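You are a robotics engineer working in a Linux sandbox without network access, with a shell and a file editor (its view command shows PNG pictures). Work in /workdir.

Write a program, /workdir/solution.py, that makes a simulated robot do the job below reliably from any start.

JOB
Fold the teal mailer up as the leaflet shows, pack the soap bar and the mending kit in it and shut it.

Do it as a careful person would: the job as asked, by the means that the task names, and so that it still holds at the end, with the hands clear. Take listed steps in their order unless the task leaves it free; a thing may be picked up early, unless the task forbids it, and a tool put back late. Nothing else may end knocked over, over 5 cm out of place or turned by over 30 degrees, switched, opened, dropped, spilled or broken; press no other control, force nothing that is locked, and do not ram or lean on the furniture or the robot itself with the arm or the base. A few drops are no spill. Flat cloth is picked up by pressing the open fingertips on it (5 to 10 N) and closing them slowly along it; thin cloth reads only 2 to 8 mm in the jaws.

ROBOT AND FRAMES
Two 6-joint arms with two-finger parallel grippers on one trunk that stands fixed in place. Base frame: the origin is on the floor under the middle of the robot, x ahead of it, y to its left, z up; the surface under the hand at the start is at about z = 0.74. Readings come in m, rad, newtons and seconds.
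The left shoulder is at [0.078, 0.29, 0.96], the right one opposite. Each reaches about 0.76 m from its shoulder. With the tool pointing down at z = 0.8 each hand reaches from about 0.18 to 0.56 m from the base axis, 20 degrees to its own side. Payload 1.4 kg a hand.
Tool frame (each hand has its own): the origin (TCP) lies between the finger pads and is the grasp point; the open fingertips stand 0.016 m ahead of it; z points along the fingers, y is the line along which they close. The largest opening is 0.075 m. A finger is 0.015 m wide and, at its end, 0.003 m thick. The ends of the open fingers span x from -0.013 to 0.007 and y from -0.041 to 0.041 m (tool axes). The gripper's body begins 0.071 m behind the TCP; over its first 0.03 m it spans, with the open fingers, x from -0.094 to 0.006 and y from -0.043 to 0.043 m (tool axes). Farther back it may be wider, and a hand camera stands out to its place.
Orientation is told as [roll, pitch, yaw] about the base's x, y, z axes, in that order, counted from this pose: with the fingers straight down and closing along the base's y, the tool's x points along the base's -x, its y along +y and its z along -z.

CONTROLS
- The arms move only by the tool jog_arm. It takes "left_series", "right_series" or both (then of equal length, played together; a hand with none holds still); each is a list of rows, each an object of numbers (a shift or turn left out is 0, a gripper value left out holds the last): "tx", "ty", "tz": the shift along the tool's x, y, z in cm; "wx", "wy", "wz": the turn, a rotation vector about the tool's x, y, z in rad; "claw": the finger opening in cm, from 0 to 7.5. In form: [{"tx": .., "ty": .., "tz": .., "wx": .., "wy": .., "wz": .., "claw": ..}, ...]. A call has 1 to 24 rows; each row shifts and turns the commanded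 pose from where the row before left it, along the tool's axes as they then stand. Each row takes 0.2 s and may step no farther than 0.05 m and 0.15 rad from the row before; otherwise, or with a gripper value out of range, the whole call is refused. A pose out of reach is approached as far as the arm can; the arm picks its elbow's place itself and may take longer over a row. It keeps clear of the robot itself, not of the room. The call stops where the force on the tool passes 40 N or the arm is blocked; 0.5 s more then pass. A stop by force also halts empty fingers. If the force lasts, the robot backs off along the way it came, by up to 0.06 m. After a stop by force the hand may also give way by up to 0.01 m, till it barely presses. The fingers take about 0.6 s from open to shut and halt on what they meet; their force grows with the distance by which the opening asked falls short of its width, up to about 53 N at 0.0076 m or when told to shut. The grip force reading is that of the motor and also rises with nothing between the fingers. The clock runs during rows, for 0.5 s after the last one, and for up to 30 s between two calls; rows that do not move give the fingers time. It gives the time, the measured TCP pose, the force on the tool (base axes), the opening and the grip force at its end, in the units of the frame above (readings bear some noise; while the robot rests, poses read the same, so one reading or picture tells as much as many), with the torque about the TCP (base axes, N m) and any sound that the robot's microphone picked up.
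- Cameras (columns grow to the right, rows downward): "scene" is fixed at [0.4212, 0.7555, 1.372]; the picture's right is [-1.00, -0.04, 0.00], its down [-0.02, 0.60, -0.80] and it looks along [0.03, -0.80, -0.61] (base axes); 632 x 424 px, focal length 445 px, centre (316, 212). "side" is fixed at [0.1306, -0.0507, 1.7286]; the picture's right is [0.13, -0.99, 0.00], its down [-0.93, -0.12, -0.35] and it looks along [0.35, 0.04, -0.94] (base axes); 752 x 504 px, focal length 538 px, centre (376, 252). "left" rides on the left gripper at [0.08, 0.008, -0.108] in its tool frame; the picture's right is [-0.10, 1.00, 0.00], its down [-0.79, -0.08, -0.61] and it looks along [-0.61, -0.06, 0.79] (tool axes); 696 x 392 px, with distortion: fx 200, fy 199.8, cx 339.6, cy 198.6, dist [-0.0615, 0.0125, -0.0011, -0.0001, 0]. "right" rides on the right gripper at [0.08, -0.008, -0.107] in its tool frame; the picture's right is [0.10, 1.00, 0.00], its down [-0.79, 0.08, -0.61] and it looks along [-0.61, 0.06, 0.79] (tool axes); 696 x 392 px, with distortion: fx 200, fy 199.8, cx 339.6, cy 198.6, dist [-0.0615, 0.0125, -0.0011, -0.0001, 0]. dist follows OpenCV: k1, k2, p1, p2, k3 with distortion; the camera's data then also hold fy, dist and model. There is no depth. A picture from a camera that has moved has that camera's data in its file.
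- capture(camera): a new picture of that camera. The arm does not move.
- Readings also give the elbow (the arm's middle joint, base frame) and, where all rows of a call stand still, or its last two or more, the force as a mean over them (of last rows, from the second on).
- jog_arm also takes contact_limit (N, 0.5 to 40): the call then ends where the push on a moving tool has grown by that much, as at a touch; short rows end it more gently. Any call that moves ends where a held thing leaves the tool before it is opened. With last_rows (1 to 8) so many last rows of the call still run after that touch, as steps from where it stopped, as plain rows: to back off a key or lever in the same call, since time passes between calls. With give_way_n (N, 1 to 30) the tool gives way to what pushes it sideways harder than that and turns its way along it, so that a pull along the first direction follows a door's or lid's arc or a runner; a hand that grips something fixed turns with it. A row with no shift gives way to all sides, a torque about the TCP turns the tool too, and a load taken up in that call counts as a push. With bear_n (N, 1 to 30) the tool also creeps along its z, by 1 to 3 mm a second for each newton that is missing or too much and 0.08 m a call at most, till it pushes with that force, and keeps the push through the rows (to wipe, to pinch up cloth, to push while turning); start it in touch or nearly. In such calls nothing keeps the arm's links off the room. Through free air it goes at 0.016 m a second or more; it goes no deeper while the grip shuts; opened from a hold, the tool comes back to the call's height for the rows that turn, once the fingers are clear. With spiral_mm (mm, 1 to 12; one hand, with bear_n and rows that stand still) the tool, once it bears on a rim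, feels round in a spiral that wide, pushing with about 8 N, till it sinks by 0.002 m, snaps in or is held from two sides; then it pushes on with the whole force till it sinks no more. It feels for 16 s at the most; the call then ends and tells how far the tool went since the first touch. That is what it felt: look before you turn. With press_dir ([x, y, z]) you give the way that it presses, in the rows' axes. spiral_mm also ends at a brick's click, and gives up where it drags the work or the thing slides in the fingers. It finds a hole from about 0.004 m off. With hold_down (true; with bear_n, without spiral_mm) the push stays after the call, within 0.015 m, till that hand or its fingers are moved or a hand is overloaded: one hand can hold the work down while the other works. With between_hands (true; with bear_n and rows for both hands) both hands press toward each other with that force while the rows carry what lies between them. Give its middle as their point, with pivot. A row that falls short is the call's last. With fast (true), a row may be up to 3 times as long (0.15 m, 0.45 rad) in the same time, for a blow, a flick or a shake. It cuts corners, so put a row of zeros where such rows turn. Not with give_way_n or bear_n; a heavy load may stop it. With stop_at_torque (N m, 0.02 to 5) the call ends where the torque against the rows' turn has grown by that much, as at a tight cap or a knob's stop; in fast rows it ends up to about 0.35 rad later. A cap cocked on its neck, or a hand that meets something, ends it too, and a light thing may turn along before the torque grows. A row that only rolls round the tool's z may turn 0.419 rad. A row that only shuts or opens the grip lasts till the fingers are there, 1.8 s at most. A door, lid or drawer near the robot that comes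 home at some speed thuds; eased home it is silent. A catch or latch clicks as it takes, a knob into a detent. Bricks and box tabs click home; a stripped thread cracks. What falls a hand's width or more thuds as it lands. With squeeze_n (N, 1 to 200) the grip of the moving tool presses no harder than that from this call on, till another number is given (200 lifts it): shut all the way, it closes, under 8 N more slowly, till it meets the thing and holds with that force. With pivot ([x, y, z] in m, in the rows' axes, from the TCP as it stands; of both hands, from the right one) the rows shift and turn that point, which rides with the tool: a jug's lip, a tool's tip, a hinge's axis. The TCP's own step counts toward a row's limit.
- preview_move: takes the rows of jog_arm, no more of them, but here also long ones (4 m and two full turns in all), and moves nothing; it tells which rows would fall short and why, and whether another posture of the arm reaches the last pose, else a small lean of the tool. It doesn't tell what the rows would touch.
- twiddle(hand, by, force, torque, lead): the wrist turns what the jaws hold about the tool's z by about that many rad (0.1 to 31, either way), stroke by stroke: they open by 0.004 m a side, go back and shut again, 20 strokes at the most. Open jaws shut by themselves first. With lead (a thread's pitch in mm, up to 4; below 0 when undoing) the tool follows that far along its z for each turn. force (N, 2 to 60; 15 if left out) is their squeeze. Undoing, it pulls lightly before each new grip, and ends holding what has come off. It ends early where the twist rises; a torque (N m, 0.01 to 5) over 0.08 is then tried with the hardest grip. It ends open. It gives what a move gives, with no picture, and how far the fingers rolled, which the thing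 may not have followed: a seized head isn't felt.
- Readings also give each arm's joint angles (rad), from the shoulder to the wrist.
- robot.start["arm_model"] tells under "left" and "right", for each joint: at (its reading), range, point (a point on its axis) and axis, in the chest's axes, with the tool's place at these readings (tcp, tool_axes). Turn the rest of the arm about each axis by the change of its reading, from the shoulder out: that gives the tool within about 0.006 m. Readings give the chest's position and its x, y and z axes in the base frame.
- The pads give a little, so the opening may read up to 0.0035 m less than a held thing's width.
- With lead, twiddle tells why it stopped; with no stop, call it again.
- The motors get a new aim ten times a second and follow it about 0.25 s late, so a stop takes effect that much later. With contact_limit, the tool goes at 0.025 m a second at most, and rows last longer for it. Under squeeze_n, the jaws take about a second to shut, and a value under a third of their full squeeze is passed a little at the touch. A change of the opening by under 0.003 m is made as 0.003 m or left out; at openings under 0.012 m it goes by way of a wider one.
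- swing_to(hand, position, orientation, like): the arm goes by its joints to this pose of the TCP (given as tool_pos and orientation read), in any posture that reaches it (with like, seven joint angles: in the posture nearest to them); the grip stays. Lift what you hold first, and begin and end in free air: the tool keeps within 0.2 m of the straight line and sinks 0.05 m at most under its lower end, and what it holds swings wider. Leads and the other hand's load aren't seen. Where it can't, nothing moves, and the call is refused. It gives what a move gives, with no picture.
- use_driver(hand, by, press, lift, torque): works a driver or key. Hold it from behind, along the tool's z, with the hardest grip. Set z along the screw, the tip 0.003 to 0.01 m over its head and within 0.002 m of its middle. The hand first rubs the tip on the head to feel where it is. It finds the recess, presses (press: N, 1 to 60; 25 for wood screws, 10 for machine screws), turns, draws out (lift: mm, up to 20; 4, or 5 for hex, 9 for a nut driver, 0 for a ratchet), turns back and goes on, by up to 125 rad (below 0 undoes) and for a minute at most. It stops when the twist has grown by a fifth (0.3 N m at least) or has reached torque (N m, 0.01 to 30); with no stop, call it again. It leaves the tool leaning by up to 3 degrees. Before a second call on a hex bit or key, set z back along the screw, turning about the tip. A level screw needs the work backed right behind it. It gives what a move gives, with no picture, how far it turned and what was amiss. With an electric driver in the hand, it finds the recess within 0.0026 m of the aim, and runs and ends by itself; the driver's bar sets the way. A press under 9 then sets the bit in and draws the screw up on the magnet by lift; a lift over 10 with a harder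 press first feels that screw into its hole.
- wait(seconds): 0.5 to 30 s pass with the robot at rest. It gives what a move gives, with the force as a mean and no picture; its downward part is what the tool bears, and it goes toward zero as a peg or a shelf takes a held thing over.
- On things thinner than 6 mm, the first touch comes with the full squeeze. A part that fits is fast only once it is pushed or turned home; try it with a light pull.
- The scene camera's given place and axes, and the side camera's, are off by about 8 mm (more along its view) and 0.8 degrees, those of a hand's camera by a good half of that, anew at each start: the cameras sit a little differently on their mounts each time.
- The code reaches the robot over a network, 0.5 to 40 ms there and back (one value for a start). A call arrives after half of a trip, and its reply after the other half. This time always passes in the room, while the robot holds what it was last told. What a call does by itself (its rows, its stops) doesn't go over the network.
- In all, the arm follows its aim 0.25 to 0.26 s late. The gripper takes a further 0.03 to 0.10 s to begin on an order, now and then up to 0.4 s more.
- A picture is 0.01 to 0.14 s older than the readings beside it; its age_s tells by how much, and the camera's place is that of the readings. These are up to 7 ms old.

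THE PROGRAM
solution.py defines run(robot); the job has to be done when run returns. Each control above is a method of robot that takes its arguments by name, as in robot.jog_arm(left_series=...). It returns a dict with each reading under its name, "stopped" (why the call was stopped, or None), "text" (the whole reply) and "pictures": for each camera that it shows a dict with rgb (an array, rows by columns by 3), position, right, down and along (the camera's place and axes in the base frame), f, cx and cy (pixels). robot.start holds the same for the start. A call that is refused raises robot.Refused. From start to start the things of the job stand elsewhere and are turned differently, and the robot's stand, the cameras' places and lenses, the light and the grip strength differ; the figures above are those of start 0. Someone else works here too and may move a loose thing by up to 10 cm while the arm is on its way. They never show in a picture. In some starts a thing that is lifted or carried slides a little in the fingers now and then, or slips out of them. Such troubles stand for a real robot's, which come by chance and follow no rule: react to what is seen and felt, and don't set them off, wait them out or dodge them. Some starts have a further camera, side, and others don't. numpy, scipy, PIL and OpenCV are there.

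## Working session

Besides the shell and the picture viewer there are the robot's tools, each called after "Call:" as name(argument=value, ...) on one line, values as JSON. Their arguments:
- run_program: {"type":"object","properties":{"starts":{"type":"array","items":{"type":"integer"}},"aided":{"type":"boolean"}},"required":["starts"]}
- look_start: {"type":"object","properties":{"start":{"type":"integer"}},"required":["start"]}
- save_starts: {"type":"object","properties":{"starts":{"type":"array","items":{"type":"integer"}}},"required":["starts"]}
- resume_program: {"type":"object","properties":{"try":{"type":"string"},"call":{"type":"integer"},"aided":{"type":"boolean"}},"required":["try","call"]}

Start 0 reads:
time: 0.0
left_tool_pos: [0.3001, 0.1446, 0.9737]
left_orientation: [-0.009, 0.002, 0.0]
left_wrist_force: [-0.8, 0.1, 0.9]
left_ft_torque: [-0.01, -0.04, 0.03]
left_opening: 0.075
left_grip_force: 0.0
left_joint angles: [0.496, 0.194, 0.0, 1.637, 1.307, 1.564, 0.496]
left_elbow: [0.122, 0.266, 1.2191]
right_tool_pos: [0.3086, -0.1235, 0.9533]
right_orientation: [0.012, 0.0, 0.004]
right_wrist_force: [-0.4, -0.1, 0.7]
right_ft_torque: [0.04, 0.05, -0.03]
right_opening: 0.075
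right_grip_force: 0.1
right_joint angles: [0.538, 0.265, 0.0, 1.63, 1.241, 1.56, 0.534]
right_elbow: [0.1359, -0.2538, 1.2149]
chest position: [-0.0001, 0.0002, 0.96]
chest axes: [[1.0, 0.0, 0.0], [0.0, 1.0, 0.0], [0.0, 0.0, 1.0]]
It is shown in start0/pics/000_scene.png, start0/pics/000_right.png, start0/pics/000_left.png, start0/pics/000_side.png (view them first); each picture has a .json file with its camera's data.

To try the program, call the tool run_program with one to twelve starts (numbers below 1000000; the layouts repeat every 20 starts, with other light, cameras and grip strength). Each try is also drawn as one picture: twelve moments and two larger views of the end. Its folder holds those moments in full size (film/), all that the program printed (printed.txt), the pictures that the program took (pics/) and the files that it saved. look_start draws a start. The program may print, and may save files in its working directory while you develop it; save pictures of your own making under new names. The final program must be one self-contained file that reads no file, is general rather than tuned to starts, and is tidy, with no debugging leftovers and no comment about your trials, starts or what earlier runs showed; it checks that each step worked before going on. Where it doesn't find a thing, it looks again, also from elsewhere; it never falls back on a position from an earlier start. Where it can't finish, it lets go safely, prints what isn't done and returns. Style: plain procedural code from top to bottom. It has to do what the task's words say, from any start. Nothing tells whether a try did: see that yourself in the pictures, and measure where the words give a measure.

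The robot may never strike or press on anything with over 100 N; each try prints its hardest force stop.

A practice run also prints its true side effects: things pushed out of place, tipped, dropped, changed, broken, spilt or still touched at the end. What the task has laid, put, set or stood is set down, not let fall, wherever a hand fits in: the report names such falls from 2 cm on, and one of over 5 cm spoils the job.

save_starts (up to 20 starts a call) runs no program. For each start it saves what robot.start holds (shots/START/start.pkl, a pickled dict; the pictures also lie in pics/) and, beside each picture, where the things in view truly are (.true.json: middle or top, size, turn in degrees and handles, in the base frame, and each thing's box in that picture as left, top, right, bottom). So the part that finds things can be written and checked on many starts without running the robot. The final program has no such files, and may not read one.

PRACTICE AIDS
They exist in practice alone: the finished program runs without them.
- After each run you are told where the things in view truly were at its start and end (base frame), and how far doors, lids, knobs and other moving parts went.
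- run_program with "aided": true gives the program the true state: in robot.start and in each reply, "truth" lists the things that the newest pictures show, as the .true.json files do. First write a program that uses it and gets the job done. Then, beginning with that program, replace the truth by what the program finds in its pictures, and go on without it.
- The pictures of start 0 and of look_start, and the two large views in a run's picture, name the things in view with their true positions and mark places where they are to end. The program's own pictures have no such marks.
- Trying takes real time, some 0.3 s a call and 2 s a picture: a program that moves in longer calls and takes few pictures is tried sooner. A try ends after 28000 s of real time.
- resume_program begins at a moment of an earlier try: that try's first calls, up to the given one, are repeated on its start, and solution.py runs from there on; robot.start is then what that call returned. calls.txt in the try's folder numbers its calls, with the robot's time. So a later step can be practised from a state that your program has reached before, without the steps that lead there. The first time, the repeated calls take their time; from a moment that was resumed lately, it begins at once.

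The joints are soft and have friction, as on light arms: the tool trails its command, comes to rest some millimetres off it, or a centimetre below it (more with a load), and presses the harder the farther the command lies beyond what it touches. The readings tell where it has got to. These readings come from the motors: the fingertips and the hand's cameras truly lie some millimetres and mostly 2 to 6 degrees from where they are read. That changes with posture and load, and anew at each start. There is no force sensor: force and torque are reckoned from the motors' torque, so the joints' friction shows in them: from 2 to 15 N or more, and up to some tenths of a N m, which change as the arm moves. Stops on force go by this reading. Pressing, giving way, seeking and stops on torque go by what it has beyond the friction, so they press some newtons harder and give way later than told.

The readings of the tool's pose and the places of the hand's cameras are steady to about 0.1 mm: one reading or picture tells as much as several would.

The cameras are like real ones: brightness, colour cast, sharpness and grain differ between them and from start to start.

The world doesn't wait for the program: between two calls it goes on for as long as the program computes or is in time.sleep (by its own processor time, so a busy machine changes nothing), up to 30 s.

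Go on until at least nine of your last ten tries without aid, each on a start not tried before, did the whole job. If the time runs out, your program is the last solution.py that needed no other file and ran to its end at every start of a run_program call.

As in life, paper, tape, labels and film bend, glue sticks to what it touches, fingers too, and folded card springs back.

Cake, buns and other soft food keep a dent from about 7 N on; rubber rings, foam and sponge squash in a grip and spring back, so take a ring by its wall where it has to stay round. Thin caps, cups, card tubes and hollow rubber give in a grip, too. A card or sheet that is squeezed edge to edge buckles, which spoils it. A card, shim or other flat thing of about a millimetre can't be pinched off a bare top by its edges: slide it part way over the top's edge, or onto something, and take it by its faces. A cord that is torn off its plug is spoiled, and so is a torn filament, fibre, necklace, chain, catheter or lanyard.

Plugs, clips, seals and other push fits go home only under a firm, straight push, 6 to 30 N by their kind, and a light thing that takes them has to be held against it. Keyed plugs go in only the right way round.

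```bash
cd /workdir; ls -laR . | head -60; for f in start0/pics/*.json; do echo $f; cat $f; echo; done; nproc; python3 -V
```

```text
.:
total 16
drwxr-xr-x  4 agent agent 4096 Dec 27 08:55 .
drwxr-xr-x 22 root  root  4096 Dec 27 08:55 ..
drwxr-xr-x  2 agent agent 4096 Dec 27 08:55 pics
drwxr-xr-x  3 agent agent 4096 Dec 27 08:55 start0

./pics:
total 8
drwxr-xr-x 2 agent agent 4096 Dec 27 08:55 .
drwxr-xr-x 4 agent agent 4096 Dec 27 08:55 ..

./start0:
total 12
drwxr-xr-x 3 agent agent 4096 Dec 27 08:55 .
drwxr-xr-x 4 agent agent 4096 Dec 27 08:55 ..
drwxr-xr-x 2 agent agent 4096 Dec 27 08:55 pics

./start0/pics:
total 1644
drwxr-xr-x 2 agent agent   4096 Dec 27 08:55 .
drwxr-xr-x 3 agent agent   4096 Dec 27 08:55 ..
-rw-r--r-- 1 agent agent    280 Jan  1  1970 000_left.json
-rw-r--r-- 1 agent agent 339429 Jan  1  1970 000_left.png
-rw-r--r-- 1 agent agent    277 Jan  1  1970 000_right.json
-rw-r--r-- 1 agent agent 361856 Jan  1  1970 000_right.png
-rw-r--r-- 1 agent agent    197 Jan  1  1970 000_scene.json
-rw-r--r-- 1 agent agent 396116 Jan  1  1970 000_scene.png
-rw-r--r-- 1 agent agent    199 Jan  1  1970 000_side.json
-rw-r--r-- 1 agent agent 553396 Jan  1  1970 000_side.png
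start0/pics/000_left.json
{"position": [0.2204, 0.1539, 1.0812], "right": [0.0972, 0.9952, -0.0081], "down": [0.7866, -0.0719, 0.6132], "along": [0.6097, -0.0659, -0.7899], "f": 200.0, "cx": 339.6, "cy": 198.6, "fy": 199.8, "dist": [-0.0615, 0.0125, -0.0011, -0.0001, 0], "model": "radial", "age_s": 0.031}
start0/pics/000_right.json
{"position": [0.2278, -0.1334, 1.0606], "right": [-0.1019, 0.9947, 0.0115], "down": [0.7858, 0.0734, 0.6141], "along": [0.61, 0.0716, -0.7892], "f": 200.0, "cx": 339.6, "cy": 198.6, "fy": 199.8, "dist": [-0.0615, 0.0125, -0.0011, -0.0001, 0], "model": "radial", "age_s": 0.028}
start0/pics/000_scene.json
{"position": [0.4212, 0.7555, 1.372], "right": [-0.9993, -0.0373, 0.0], "down": [-0.0226, 0.6049, -0.796], "along": [0.0297, -0.7954, -0.6053], "f": 445.0, "cx": 316.0, "cy": 212.0, "age_s": 0.022}
start0/pics/000_side.json
{"position": [0.1306, -0.0507, 1.7286], "right": [0.1268, -0.9919, 0.0], "down": [-0.9288, -0.1187, -0.3512], "along": [0.3483, 0.0445, -0.9363], "f": 537.7, "cx": 376.0, "cy": 252.0, "age_s": 0.033}
2
Python 3.13.15
```

View /workdir/start0/pics/000_scene.png

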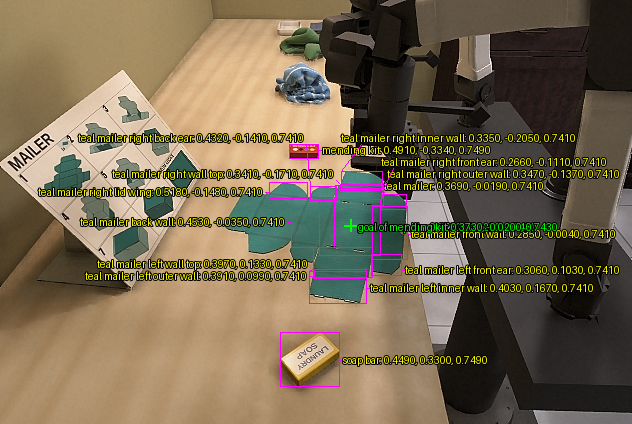

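View /workdir/start0/pics/000_side.png

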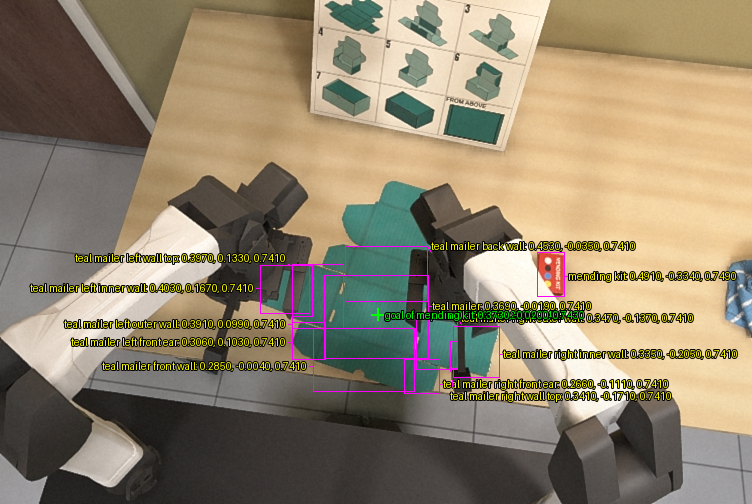

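View /workdir/start0/pics/000_left.png

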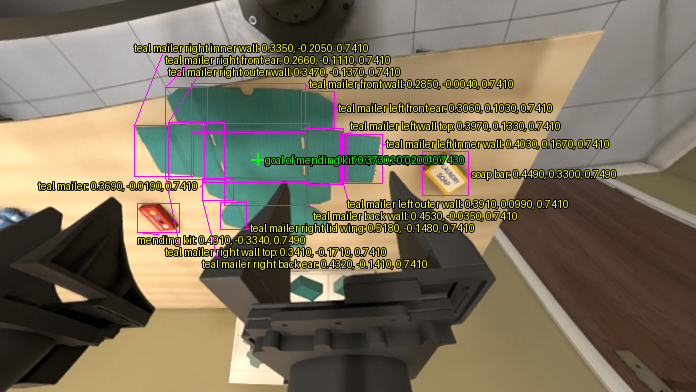

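View /workdir/start0/pics/000_right.png

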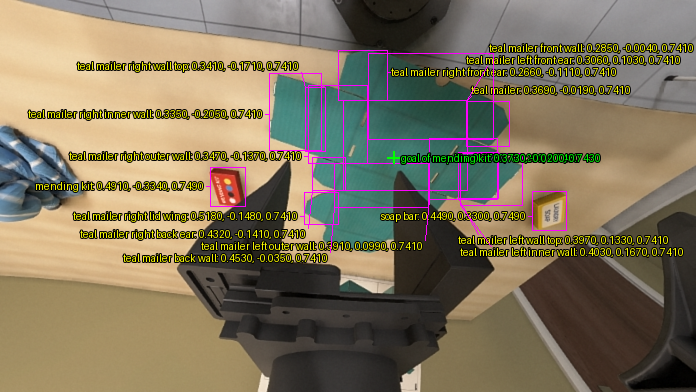

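Call:
save_starts(starts=[0,1,2,3,4,5,6,7,8,9,10,11,12,13,14,15,16,17,18,19])

```text
shots/0: start.pkl, pics/000_scene.true.json, pics/000_right.true.json, pics/000_left.true.json, pics/000_side.true.json
shots/1: start.pkl, pics/000_scene.true.json, pics/000_right.true.json, pics/000_left.true.json, pics/000_side.true.json
shots/2: start.pkl, pics/000_scene.true.json, pics/000_right.true.json, pics/000_left.true.json, pics/000_side.true.json
shots/3: start.pkl, pics/000_scene.true.json, pics/000_right.true.json, pics/000_left.true.json, pics/000_side.true.json
shots/4: start.pkl, pics/000_scene.true.json, pics/000_right.true.json, pics/000_left.true.json, pics/000_side.true.json
shots/5: start.pkl, pics/000_scene.true.json, pics/000_right.true.json, pics/000_left.true.json, pics/000_side.true.json
shots/6: start.pkl, pics/000_scene.true.json, pics/000_right.true.json, pics/000_left.true.json, pics/000_side.true.json
shots/7: start.pkl, pics/000_scene.true.json, pics/000_right.true.json, pics/000_left.true.json, pics/000_side.true.json
shots/8: start.pkl, pics/000_scene.true.json, pics/000_right.true.json, pics/000_left.true.json, pics/000_side.true.json
shots/9: start.pkl, pics/000_scene.true.json, pics/000_right.true.json, pics/000_left.true.json, pics/000_side.true.json
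shots/10: start.pkl, pics/000_scene.true.json, pics/000_right.true.json, pics/000_left.true.json, pics/000_side.true.json
shots/11: start.pkl, pics/000_scene.true.json, pics/000_right.true.json, pics/000_left.true.json, pics/000_side.true.json
shots/12: start.pkl, pics/000_scene.true.json, pics/000_right.true.json, pics/000_left.true.json, pics/000_side.true.json
shots/13: start.pkl, pics/000_scene.true.json, pics/000_right.true.json, pics/000_left.true.json, pics/000_side.true.json
shots/14: start.pkl, pics/000_scene.true.json, pics/000_right.true.json, pics/000_left.true.json, pics/000_side.true.json
shots/15: start.pkl, pics/000_scene.true.json, pics/000_right.true.json, pics/000_left.true.json, pics/000_side.true.json
shots/16: start.pkl, pics/000_scene.true.json, pics/000_right.true.json, pics/000_left.true.json, pics/000_side.true.json
shots/17: start.pkl, pics/000_scene.true.json, pics/000_right.true.json, pics/000_left.true.json, pics/000_side.true.json
shots/18: start.pkl, pics/000_scene.true.json, pics/000_right.true.json, pics/000_left.true.json, pics/000_side.true.json
shots/19: start.pkl, pics/000_scene.true.json, pics/000_right.true.json, pics/000_left.true.json, pics/000_side.true.json
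```

```bash
cd /workdir; ls shots/0 shots/0/pics; cat shots/0/pics/000_scene.true.json; echo; python3 -c "
import pickle
d=pickle.load(open('shots/0/start.pkl','rb'))
for k,v in d.items():
    if k=='pictures':
        for c,p in v.items(): print(c,{a:(b if a!='rgb' else b.shape) for a,b in p.items()})
    else: print(k,repr(v))
"; pip list 2>/dev/null
```

```text
shots/0:
pics
start.pkl

shots/0/pics:
000_left.json
000_left.png
000_left.true.json
000_right.json
000_right.png
000_right.true.json
000_scene.json
000_scene.png
000_scene.true.json
000_side.json
000_side.png
000_side.true.json
{"time_s": 0.0, "things": [{"name": "teal mailer", "centre": [0.369, -0.019, 0.741], "size": [0.176, 0.108, 0.003], "yaw": -100.0, "tilt": 0, "foot_top_z": [0.74, 0.743], "box": [319, 199, 380, 255]}, {"name": "soap bar", "centre": [0.449, 0.33, 0.749], "size": [0.085, 0.05, 0.019], "yaw": 41.0, "tilt": 0, "foot_top_z": [0.74, 0.759], "box": [280, 332, 339, 386]}, {"name": "teal mailer inside", "top": [0.373, -0.02, 0.743], "size": [0.132, 0.081], "yaw": -100.0}, {"name": "mending kit", "centre": [0.491, -0.334, 0.749], "size": [0.078, 0.048, 0.018], "yaw": -180.0, "tilt": 0, "foot_top_z": [0.74, 0.758], "box": [289, 144, 318, 158]}, {"name": "teal mailer right outer wall", "centre": [0.347, -0.137, 0.741], "moves": "turns", "axis": [-0.98, 0.18, 0.0], "pivot": [0.353, -0.106, 0.741], "now": -0.0, "shut_open": [90.0, 0.0], "box": [335, 185, 383, 205]}, {"name": "teal mailer right front ear", "centre": [0.266, -0.111, 0.741], "handles": [[0.267, -0.129, 0.741]], "moves": "turns", "axis": [-0.98, 0.18, 0.0], "pivot": [0.269, -0.087, 0.741], "now": -0.0, "shut_open": [90.0, 0.0], "box": [381, 194, 406, 209]}, {"name": "teal mailer right wall top", "centre": [0.341, -0.171, 0.741], "moves":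 "turns", "axis": [-0.98, 0.18, 0.0], "pivot": [0.341, -0.168, 0.741], "now": 0.0, "shut_open": [90.0, 0.0], "box": [340, 184, 381, 190]}, {"name": "teal mailer right inner wall", "centre": [0.335, -0.205, 0.741], "handles": [[0.33, -0.228, 0.741]], "moves": "turns", "axis": [-0.98, 0.18, 0.0], "pivot": [0.34, -0.175, 0.741], "now": 0.0, "shut_open": [90.0, 0.0], "box": [341, 171, 382, 188]}, {"name": "teal mailer left front ear", "centre": [0.306, 0.103, 0.741], "handles": [[0.313, 0.12, 0.741]], "moves": "turns", "axis": [0.98, -0.18, 0.0], "pivot": [0.299, 0.08, 0.741], "now": -0.0, "shut_open": [90.0, 0.0], "box": [371, 254, 401, 275]}, {"name": "teal mailer right back ear", "centre": [0.432, -0.141, 0.741], "handles": [[0.425, -0.159, 0.741]], "moves": "turns", "axis": [-0.98, 0.18, 0.0], "pivot": [0.438, -0.118, 0.741], "now": 0.0, "shut_open": [90.0, 0.0], "box": [310, 186, 336, 200]}, {"name": "teal mailer front wall", "centre": [0.285, -0.004, 0.741], "moves": "turns", "axis": [0.18, 0.98, 0.0], "pivot": [0.316, -0.009, 0.741], "now": 0.0, "shut_open": [90.0, 0.0], "box": [372, 206, 407, 259]}, {"name": "teal mailer left wall top", "centre": [0.397, 0.133, 0.741], "moves": "turns", "axis": [0.98, -0.18, 0.0], "pivot": [0.396, 0.13, 0.741], "now": 0.0, "shut_open": [90.0, 0.0], "box": [314, 269, 366, 278]}, {"name": "teal mailer left outer wall", "centre": [0.391, 0.099, 0.741], "moves": "turns", "axis": [0.98, -0.18, 0.0], "pivot": [0.385, 0.068, 0.741], "now": -0.0, "shut_open": [90.0, 0.0], "box": [313, 247, 372, 277]}, {"name": "teal mailer left inner wall", "centre": [0.403, 0.167, 0.741], "handles": [[0.407, 0.19, 0.741]], "moves": "turns", "axis": [0.98, -0.18, 0.0], "pivot": [0.398, 0.136, 0.741], "now": 0.0, "shut_open": [90.0, 0.0], "box": [309, 271, 366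, 303]}, {"name": "teal mailer back wall", "centre": [0.453, -0.035, 0.741], "moves": "turns", "axis": [-0.18, -0.98, 0.0], "pivot": [0.422, -0.029, 0.741], "now": -0.0, "shut_open": [90.0, 0.0], "box": [291, 197, 334, 247]}, {"name": "teal mailer right lid wing", "centre": [0.518, -0.148, 0.741], "handles": [[0.524, -0.173, 0.741]], "moves": "turns", "axis": [-0.98, 0.18, 0.0], "pivot": [0.52, -0.125, 0.741], "now": 0.0, "shut_open": [90.0, 0.0], "box": [269, 182, 307, 198]}]}
stopped None
text 'time: 0.0\nleft_tool_pos: [0.3001, 0.1446, 0.9737]\nleft_orientation: [-0.009, 0.002, 0.0]\nleft_wrist_force: [-0.8, 0.1, 0.9]\nleft_ft_torque: [-0.01, -0.04, 0.03]\nleft_opening: 0.075\nleft_grip_force: 0.0\nleft_joint angles: [0.496, 0.194, 0.0, 1.637, 1.307, 1.564, 0.496]\nleft_elbow: [0.122, 0.266, 1.2191]\nright_tool_pos: [0.3086, -0.1235, 0.9533]\nright_orientation: [0.012, 0.0, 0.004]\nright_wrist_force: [-0.4, -0.1, 0.7]\nright_ft_torque: [0.04, 0.05, -0.03]\nright_opening: 0.075\nright_grip_force: 0.1\nright_joint angles: [0.538, 0.265, 0.0, 1.63, 1.241, 1.56, 0.534]\nright_elbow: [0.1359, -0.2538, 1.2149]\nchest position: [-0.0001, 0.0002, 0.96]\nchest axes: [[1.0, 0.0, 0.0], [0.0, 1.0, 0.0], [0.0, 0.0, 1.0]]'
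time 0.0
left_tool_pos [0.3001, 0.1446, 0.9737]
left_orientation [-0.009, 0.002, 0.0]
left_wrist_force [-0.8, 0.1, 0.9]
left_ft_torque [-0.01, -0.04, 0.03]
left_opening 0.075
left_grip_force 0.0
left_joint angles [0.496, 0.194, 0.0, 1.637, 1.307, 1.564, 0.496]
left_elbow [0.122, 0.266, 1.2191]
right_tool_pos [0.3086, -0.1235, 0.9533]
right_orientation [0.012, 0.0, 0.004]
right_wrist_force [-0.4, -0.1, 0.7]
right_ft_torque [0.04, 0.05, -0.03]
right_opening 0.075
right_grip_force 0.1
right_joint angles [0.538, 0.265, 0.0, 1.63, 1.241, 1.56, 0.534]
right_elbow [0.1359, -0.2538, 1.2149]
chest position [-0.0001, 0.0002, 0.96]
chest axes [[1.0, 0.0, 0.0], [0.0, 1.0, 0.0], [0.0, 0.0, 1.0]]
scene {'position': array([0.4212, 0.7555, 1.372 ]), 'right': array([-0.9993, -0.0373,  0.    ]), 'down': array([-0.0226,  0.6049, -0.796 ]), 'along': array([ 0.0297, -0.7954, -0.6053]), 'f': 445.0, 'cx': 316.0, 'cy': 212.0, 'age_s': 0.022, 'rgb': (424, 632, 3)}
right {'position': array([ 0.2278, -0.1334,  1.0606]), 'right': array([-0.1019,  0.9947,  0.0115]), 'down': array([0.7858, 0.0734, 0.6141]), 'along': array([ 0.61  ,  0.0716, -0.7892]), 'f': 200.0, 'cx': 339.6, 'cy': 198.6, 'fy': 199.8, 'dist': array([-0.0615,  0.0125, -0.0011, -0.0001,  0.    ]), 'model': 'radial', 'age_s': 0.028, 'rgb': (392, 696, 3)}
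left {'position': array([0.2204, 0.1539, 1.0812]), 'right': array([ 0.0972,  0.9952, -0.0081]), 'down': array([ 0.7866, -0.0719,  0.6132]), 'along': array([ 0.6097, -0.0659, -0.7899]), 'f': 200.0, 'cx': 339.6, 'cy': 198.6, 'fy': 199.8, 'dist': array([-0.0615,  0.0125, -0.0011, -0.0001,  0.    ]), 'model': 'radial', 'age_s': 0.031, 'rgb': (392, 696, 3)}
side {'position': array([ 0.1306, -0.0507,  1.7286]), 'right': array([ 0.1268, -0.9919,  0.    ]), 'down': array([-0.9288, -0.1187, -0.3512]), 'along': array([ 0.3483,  0.0445, -0.9363]), 'f': 537.7, 'cx': 376.0, 'cy': 252.0, 'age_s': 0.033, 'rgb': (504, 752, 3)}
arm_model {'left': {'at': [0.49655, 0.19373, 0.0, 1.63747, 1.30743, 1.56312, 0.49567], 'range': [[-2.58309, 3.01942], [-1.53589, 2.05949], [0.0, 0.0], [0.03491, 3.05433], [-1.53589, 1.53589], [0.03491, 3.10669], [-2.05949, 2.05949]], 'point': [[0.06, 0.3, -0.0409], [0.0776, 0.2905, 0.0], [0.0776, 0.2905, 0.0], [0.1223, 0.2662, 0.2591], [0.344, 0.1461, 0.2539], [0.3789, 0.1272, 0.1801], [0.3442, 0.1457, 0.1446]], 'axis': [[0.0, 0.0, -1.0], [0.4763, 0.8793, 0.0], [0.0, 0.0, 0.0], [0.4763, 0.8793, 0.0], [0.4763, 0.8793, 0.0], [0.8793, -0.4763, 0.003], [0.0011, 0.0082, 1.0]], 'slides': [False, False, False, False, False, False, False], 'tcp': [0.3, 0.1447, 0.0137], 'tool_axes': [[-1.0, 0.0008, 0.0011], [0.0007, 1.0, -0.0082], [-0.0011, -0.0082, -1.0]]}, 'right': {'at': [0.53826, 0.26477, 0.0, 1.62944, 1.24163, 1.56085, 0.53477], 'range': [[-2.58309, 3.01942], [-1.53589, 2.05949], [0.0, 0.0], [0.03491, 3.05433], [-1.53589, 1.53589], [0.03491, 3.10669], [-2.05949, 2.05949]], 'point': [[0.06, -0.3, -0.0409], [0.0772, -0.2897, 0.0], [0.0772, -0.2897, 0.0], [0.1365, -0.2543, 0.2548], [0.3523, -0.1254, 0.2338], [0.3866, -0.105, 0.16], [0.3527, -0.1248, 0.1245]], 'axis': [[0.0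, 0.0, 1.0], [-0.5127, 0.8586, 0.0], [0.0, 0.0, 0.0], [-0.5127, 0.8586, 0.0], [-0.5127, 0.8586, 0.0], [-0.8586, -0.5127, -0.0056], [-0.0003, 0.0114, -0.9999]], 'slides': [False, False, False, False, False, False, False], 'tcp': [0.3086, -0.1235, -0.0065], 'tool_axes': [[-1.0, -0.0035, 0.0002], [-0.0035, 0.9999, 0.0114], [-0.0003, 0.0114, -0.9999]]}}
```

View /workdir/shots/0/pics/000_scene.png

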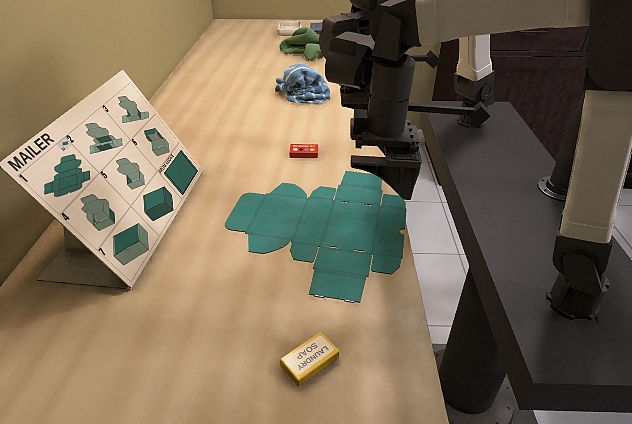

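```bash
cd /workdir; mkdir -p v; cat > /tmp/m.py <<'E'
import json,glob,pickle,numpy as np
from PIL import Image
for s in range(20):
    T={}
    for f in glob.glob(f'shots/{s}/pics/*.true.json'):
        for t in json.load(open(f))['things']: T[t['name']]=t
    d=pickle.load(open(f'shots/{s}/start.pkl','rb'))
    print(s,[ (n,T[n]['centre'],T[n]['size'],T[n]['yaw']) for n in T if 'size' in T[n] and 'centre' in T[n]], list(d['pictures']), d['chest position'], d['pictures']['scene']['position'])
names=set()
for f in glob.glob('shots/*/pics/*.true.json'):
    for t in json.load(open(f))['things']: names.add(t['name'])
print(sorted(names))
for k in range(2):
    im=Image.new('RGB',(632*3,424*4))
    for i in range(12):
        s=k*12+i
        if s<20: im.paste(Image.open(f'shots/{s}/pics/000_scene.png'),((i%3)*632,(i//3)*424))
    im.save(f'v/scenes{k}.png')
E
python3 /tmp/m.py
```

```text
0 [('teal mailer', [0.369, -0.019, 0.741], [0.176, 0.108, 0.003], -100.0), ('soap bar', [0.449, 0.33, 0.749], [0.085, 0.05, 0.019], 41.0), ('mending kit', [0.491, -0.334, 0.749], [0.078, 0.048, 0.018], -180.0)] ['scene', 'right', 'left', 'side'] [-0.0001, 0.0002, 0.96] [0.4212 0.7555 1.372 ]
1 [('teal mailer', [0.387, 0.164, 0.741], [0.176, 0.108, 0.003], -119.0), ('soap bar', [0.389, 0.405, 0.749], [0.085, 0.05, 0.019], -18.0), ('mending kit', [0.44, -0.246, 0.749], [0.078, 0.048, 0.018], 104.0)] ['scene', 'right', 'left', 'side'] [0.0001, -0.0002, 0.9599] [0.0559 0.6503 1.4271]
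2 [('teal mailer', [0.393, -0.157, 0.741], [0.176, 0.108, 0.003], -78.0), ('soap bar', [0.365, 0.246, 0.749], [0.085, 0.05, 0.019], 29.0), ('mending kit', [0.381, -0.439, 0.749], [0.078, 0.048, 0.018], 48.0)] ['scene', 'right', 'left', 'side'] [0.0002, 0.0, 0.9602] [0.2119 0.6828 1.3699]
3 [('teal mailer', [0.275, 0.007, 0.741], [0.176, 0.108, 0.003], -104.0), ('soap bar', [0.402, 0.251, 0.749], [0.085, 0.05, 0.019], -63.0), ('mending kit', [0.37, -0.348, 0.749], [0.078, 0.048, 0.018], 110.0)] ['scene', 'right', 'left', 'side'] [-0.0001, -0.0, 0.9599] [0.2317 0.6846 1.3271]
4 [('teal mailer', [0.276, 0.015, 0.741], [0.176, 0.108, 0.003], -106.0), ('soap bar', [0.396, 0.37, 0.749], [0.085, 0.05, 0.019], -13.0), ('mending kit', [0.326, -0.274, 0.749], [0.078, 0.048, 0.018], -30.0)] ['scene', 'right', 'left', 'side'] [-0.0001, 0.0002, 0.96] [0.3028 0.6673 1.4981]
5 [('teal mailer', [0.294, -0.078, 0.741], [0.176, 0.108, 0.003], -84.0), ('soap bar', [0.379, 0.27, 0.749], [0.085, 0.05, 0.019], -45.0), ('mending kit', [0.303, -0.382, 0.749], [0.078, 0.048, 0.018], -108.0)] ['scene', 'right', 'left', 'side'] [0.0, -0.0, 0.9602] [0.7672 0.3301 1.6328]
6 [('teal mailer', [0.34, 0.063, 0.741], [0.176, 0.108, 0.003], -104.0), ('soap bar', [0.439, 0.363, 0.749], [0.085, 0.05, 0.019], -117.0), ('mending kit', [0.438, -0.394, 0.749], [0.078, 0.048, 0.018], 64.0)] ['scene', 'right', 'left', 'side'] [-0.0, -0.0002, 0.96] [-0.0413  0.399   1.6977]
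7 [('teal mailer', [0.306, 0.033, 0.741], [0.176, 0.108, 0.003], -80.0), ('soap bar', [0.309, 0.427, 0.749], [0.085, 0.05, 0.019], 59.0), ('mending kit', [0.313, -0.265, 0.749], [0.078, 0.048, 0.018], -98.0)] ['scene', 'right', 'left', 'side'] [-0.0, -0.0, 0.9601] [0.2409 0.8882 1.3638]
8 [('teal mailer', [0.351, 0.05, 0.741], [0.176, 0.108, 0.003], -69.0), ('soap bar', [0.454, 0.414, 0.749], [0.085, 0.05, 0.019], 111.0), ('mending kit', [0.421, -0.242, 0.749], [0.078, 0.048, 0.018], -20.0)] ['scene', 'right', 'left', 'side'] [-0.0, 0.0001, 0.9601] [0.1048 1.1095 1.4796]
9 [('teal mailer', [0.331, 0.098, 0.741], [0.176, 0.108, 0.003], -66.0), ('soap bar', [0.403, 0.329, 0.749], [0.085, 0.05, 0.019], 101.0), ('mending kit', [0.395, -0.277, 0.749], [0.078, 0.048, 0.018], 111.0)] ['scene', 'right', 'left', 'side'] [0.0002, 0.0001, 0.9599] [0.8117 0.5148 1.4297]
10 [('teal mailer', [0.4, -0.009, 0.741], [0.176, 0.108, 0.003], -28.0), ('soap bar', [0.391, 0.327, 0.749], [0.085, 0.05, 0.019], -91.0), ('mending kit', [0.493, -0.361, 0.749], [0.078, 0.048, 0.018], -144.0)] ['scene', 'right', 'left', 'side'] [0.0002, 0.0, 0.9602] [ 0.2069 -0.5404  1.6804]
11 [('teal mailer', [0.31, 0.07, 0.741], [0.176, 0.108, 0.003], -103.0), ('soap bar', [0.372, 0.368, 0.749], [0.085, 0.05, 0.019], -44.0), ('mending kit', [0.401, -0.325, 0.749], [0.078, 0.048, 0.018], 58.0)] ['scene', 'right', 'left', 'side'] [-0.0001, -0.0, 0.96] [ 0.7746 -0.3366  1.593 ]
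12 [('teal mailer', [0.472, -0.063, 0.741], [0.176, 0.108, 0.003], -76.0), ('soap bar', [0.442, 0.32, 0.749], [0.085, 0.05, 0.019], -138.0), ('mending kit', [0.466, -0.373, 0.749], [0.078, 0.048, 0.018], -140.0)] ['scene', 'right', 'left', 'side'] [-0.0001, -0.0, 0.9601] [0.5307 0.5821 1.675 ]
13 [('teal mailer', [0.32, 0.027, 0.741], [0.176, 0.108, 0.003], -68.0), ('soap bar', [0.394, 0.261, 0.749], [0.085, 0.05, 0.019], 62.0), ('mending kit', [0.286, -0.394, 0.749], [0.078, 0.048, 0.018], -109.0)] ['scene', 'right', 'left', 'side'] [-0.0001, 0.0, 0.9599] [0.8001 0.3856 1.6276]
14 [('teal mailer', [0.403, -0.073, 0.741], [0.176, 0.108, 0.003], -56.0), ('soap bar', [0.494, 0.331, 0.749], [0.085, 0.05, 0.019], -108.0), ('mending kit', [0.388, -0.345, 0.749], [0.078, 0.048, 0.018], 26.0)] ['scene', 'right', 'left', 'side'] [0.0, -0.0001, 0.9599] [ 0.4046 -0.7181  1.5179]
15 [('teal mailer', [0.348, -0.006, 0.741], [0.176, 0.108, 0.003], -124.0), ('soap bar', [0.431, 0.367, 0.749], [0.085, 0.05, 0.019], 149.0), ('mending kit', [0.425, -0.328, 0.749], [0.078, 0.048, 0.018], 140.0)] ['scene', 'right', 'left', 'side'] [-0.0, 0.0001, 0.9601] [ 0.6333 -0.5606  1.5265]
16 [('teal mailer', [0.457, -0.006, 0.741], [0.176, 0.108, 0.003], -56.0), ('soap bar', [0.515, 0.326, 0.749], [0.085, 0.05, 0.019], -2.0), ('mending kit', [0.47, -0.23, 0.749], [0.078, 0.048, 0.018], 117.0)] ['scene', 'right', 'left', 'side'] [0.0001, 0.0001, 0.96] [0.3902 0.674  1.6241]
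17 [('teal mailer', [0.466, 0.157, 0.741], [0.176, 0.108, 0.003], -96.0), ('soap bar', [0.395, 0.374, 0.749], [0.085, 0.05, 0.019], -94.0), ('mending kit', [0.498, -0.25, 0.749], [0.078, 0.048, 0.018], -16.0)] ['scene', 'right', 'left', 'side'] [0.0001, -0.0001, 0.9599] [0.2935 0.5191 1.6784]
18 [('teal mailer', [0.42, -0.008, 0.741], [0.176, 0.108, 0.003], -65.0), ('soap bar', [0.531, 0.243, 0.749], [0.085, 0.05, 0.019], -164.0), ('mending kit', [0.503, -0.423, 0.749], [0.078, 0.048, 0.018], -58.0)] ['scene', 'right', 'left', 'side'] [-0.0, 0.0, 0.9602] [ 0.3242 -0.6796  1.6101]
19 [('teal mailer', [0.467, 0.099, 0.741], [0.176, 0.108, 0.003], -80.0), ('soap bar', [0.467, 0.484, 0.749], [0.085, 0.05, 0.019], -141.0), ('mending kit', [0.45, -0.254, 0.749], [0.078, 0.048, 0.018], -58.0)] ['scene', 'right', 'left', 'side'] [0.0003, 0.0, 0.96] [0.207  0.5443 1.7234]
['mending kit', 'soap bar', 'striped t-shirt', 'teal mailer', 'teal mailer back wall', 'teal mailer front wall', 'teal mailer inside', 'teal mailer left back ear', 'teal mailer left front ear', 'teal mailer left inner wall', 'teal mailer left lid wing', 'teal mailer left outer wall', 'teal mailer left wall top', 'teal mailer lid', 'teal mailer right back ear', 'teal mailer right front ear', 'teal mailer right inner wall', 'teal mailer right lid wing', 'teal mailer right outer wall', 'teal mailer right wall top', 'teal mailer tuck flap']
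```

View /workdir/v/scenes0.png

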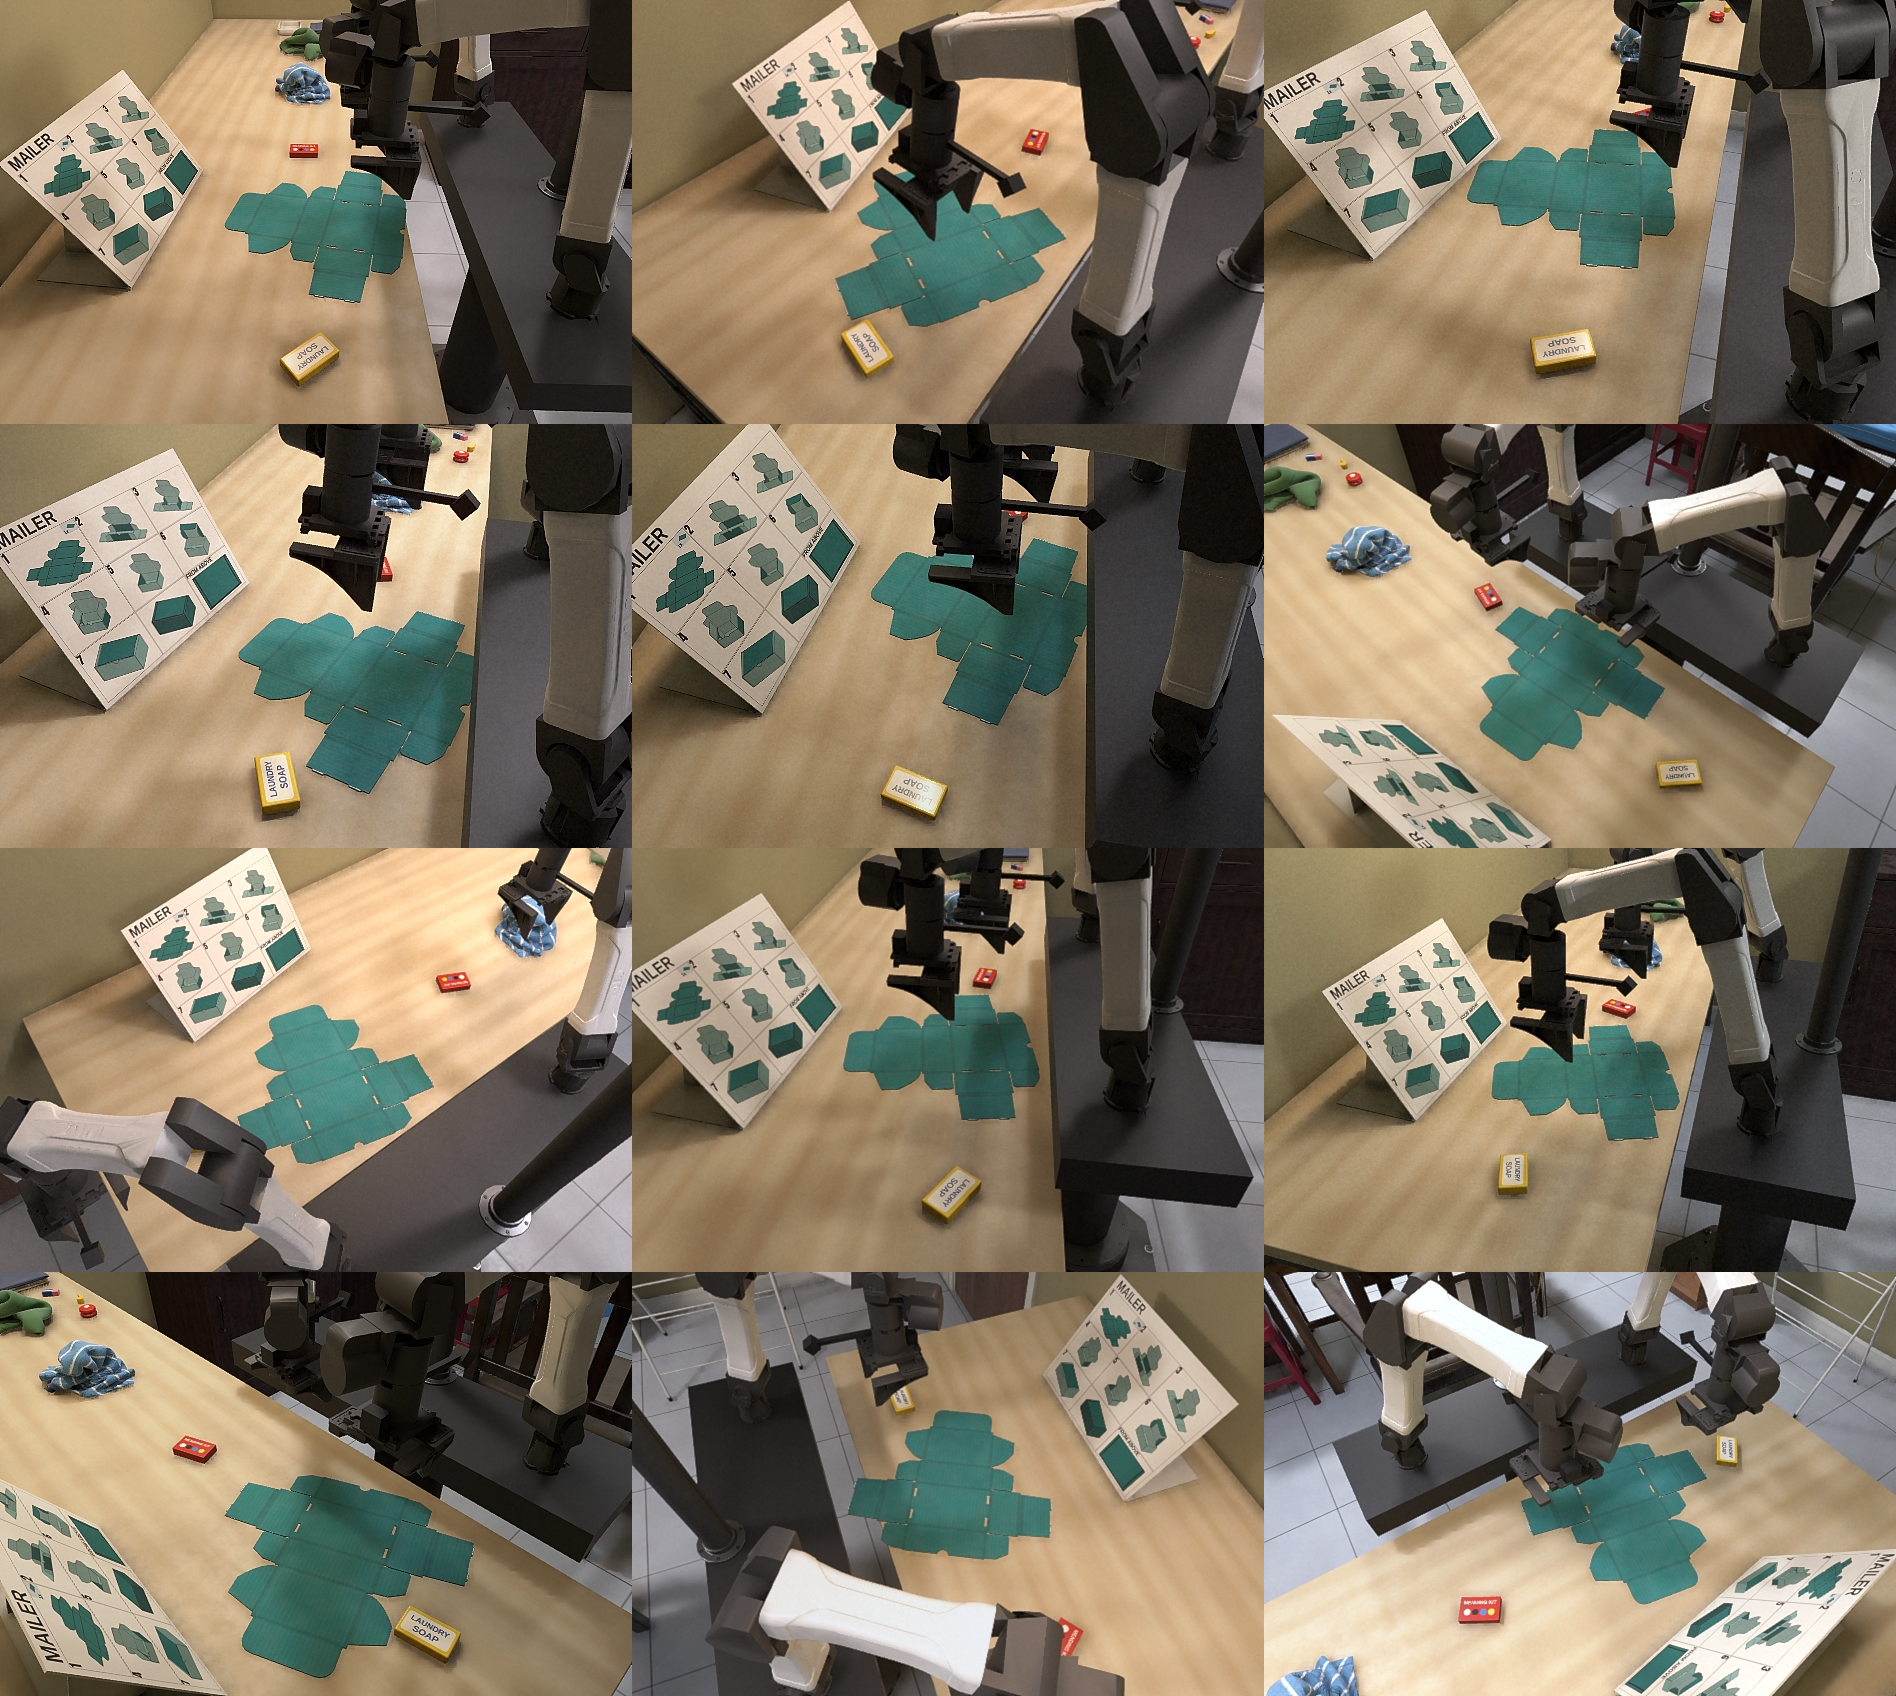

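```bash
cd /workdir; python3 -c "
from PIL import Image
im=Image.new('RGB',(752*3,504*4))
for i in range(12): im.paste(Image.open(f'shots/{i}/pics/000_side.png'),((i%3)*752,(i//3)*504))
im.resize((1692,1512)).save('v/sides.png')
a=Image.open('shots/3/pics/000_scene.png').crop((0,10,260,300)).resize((1300,1450),Image.LANCZOS); a.save('v/leaf.png')
"
```

```text
(no output)
```

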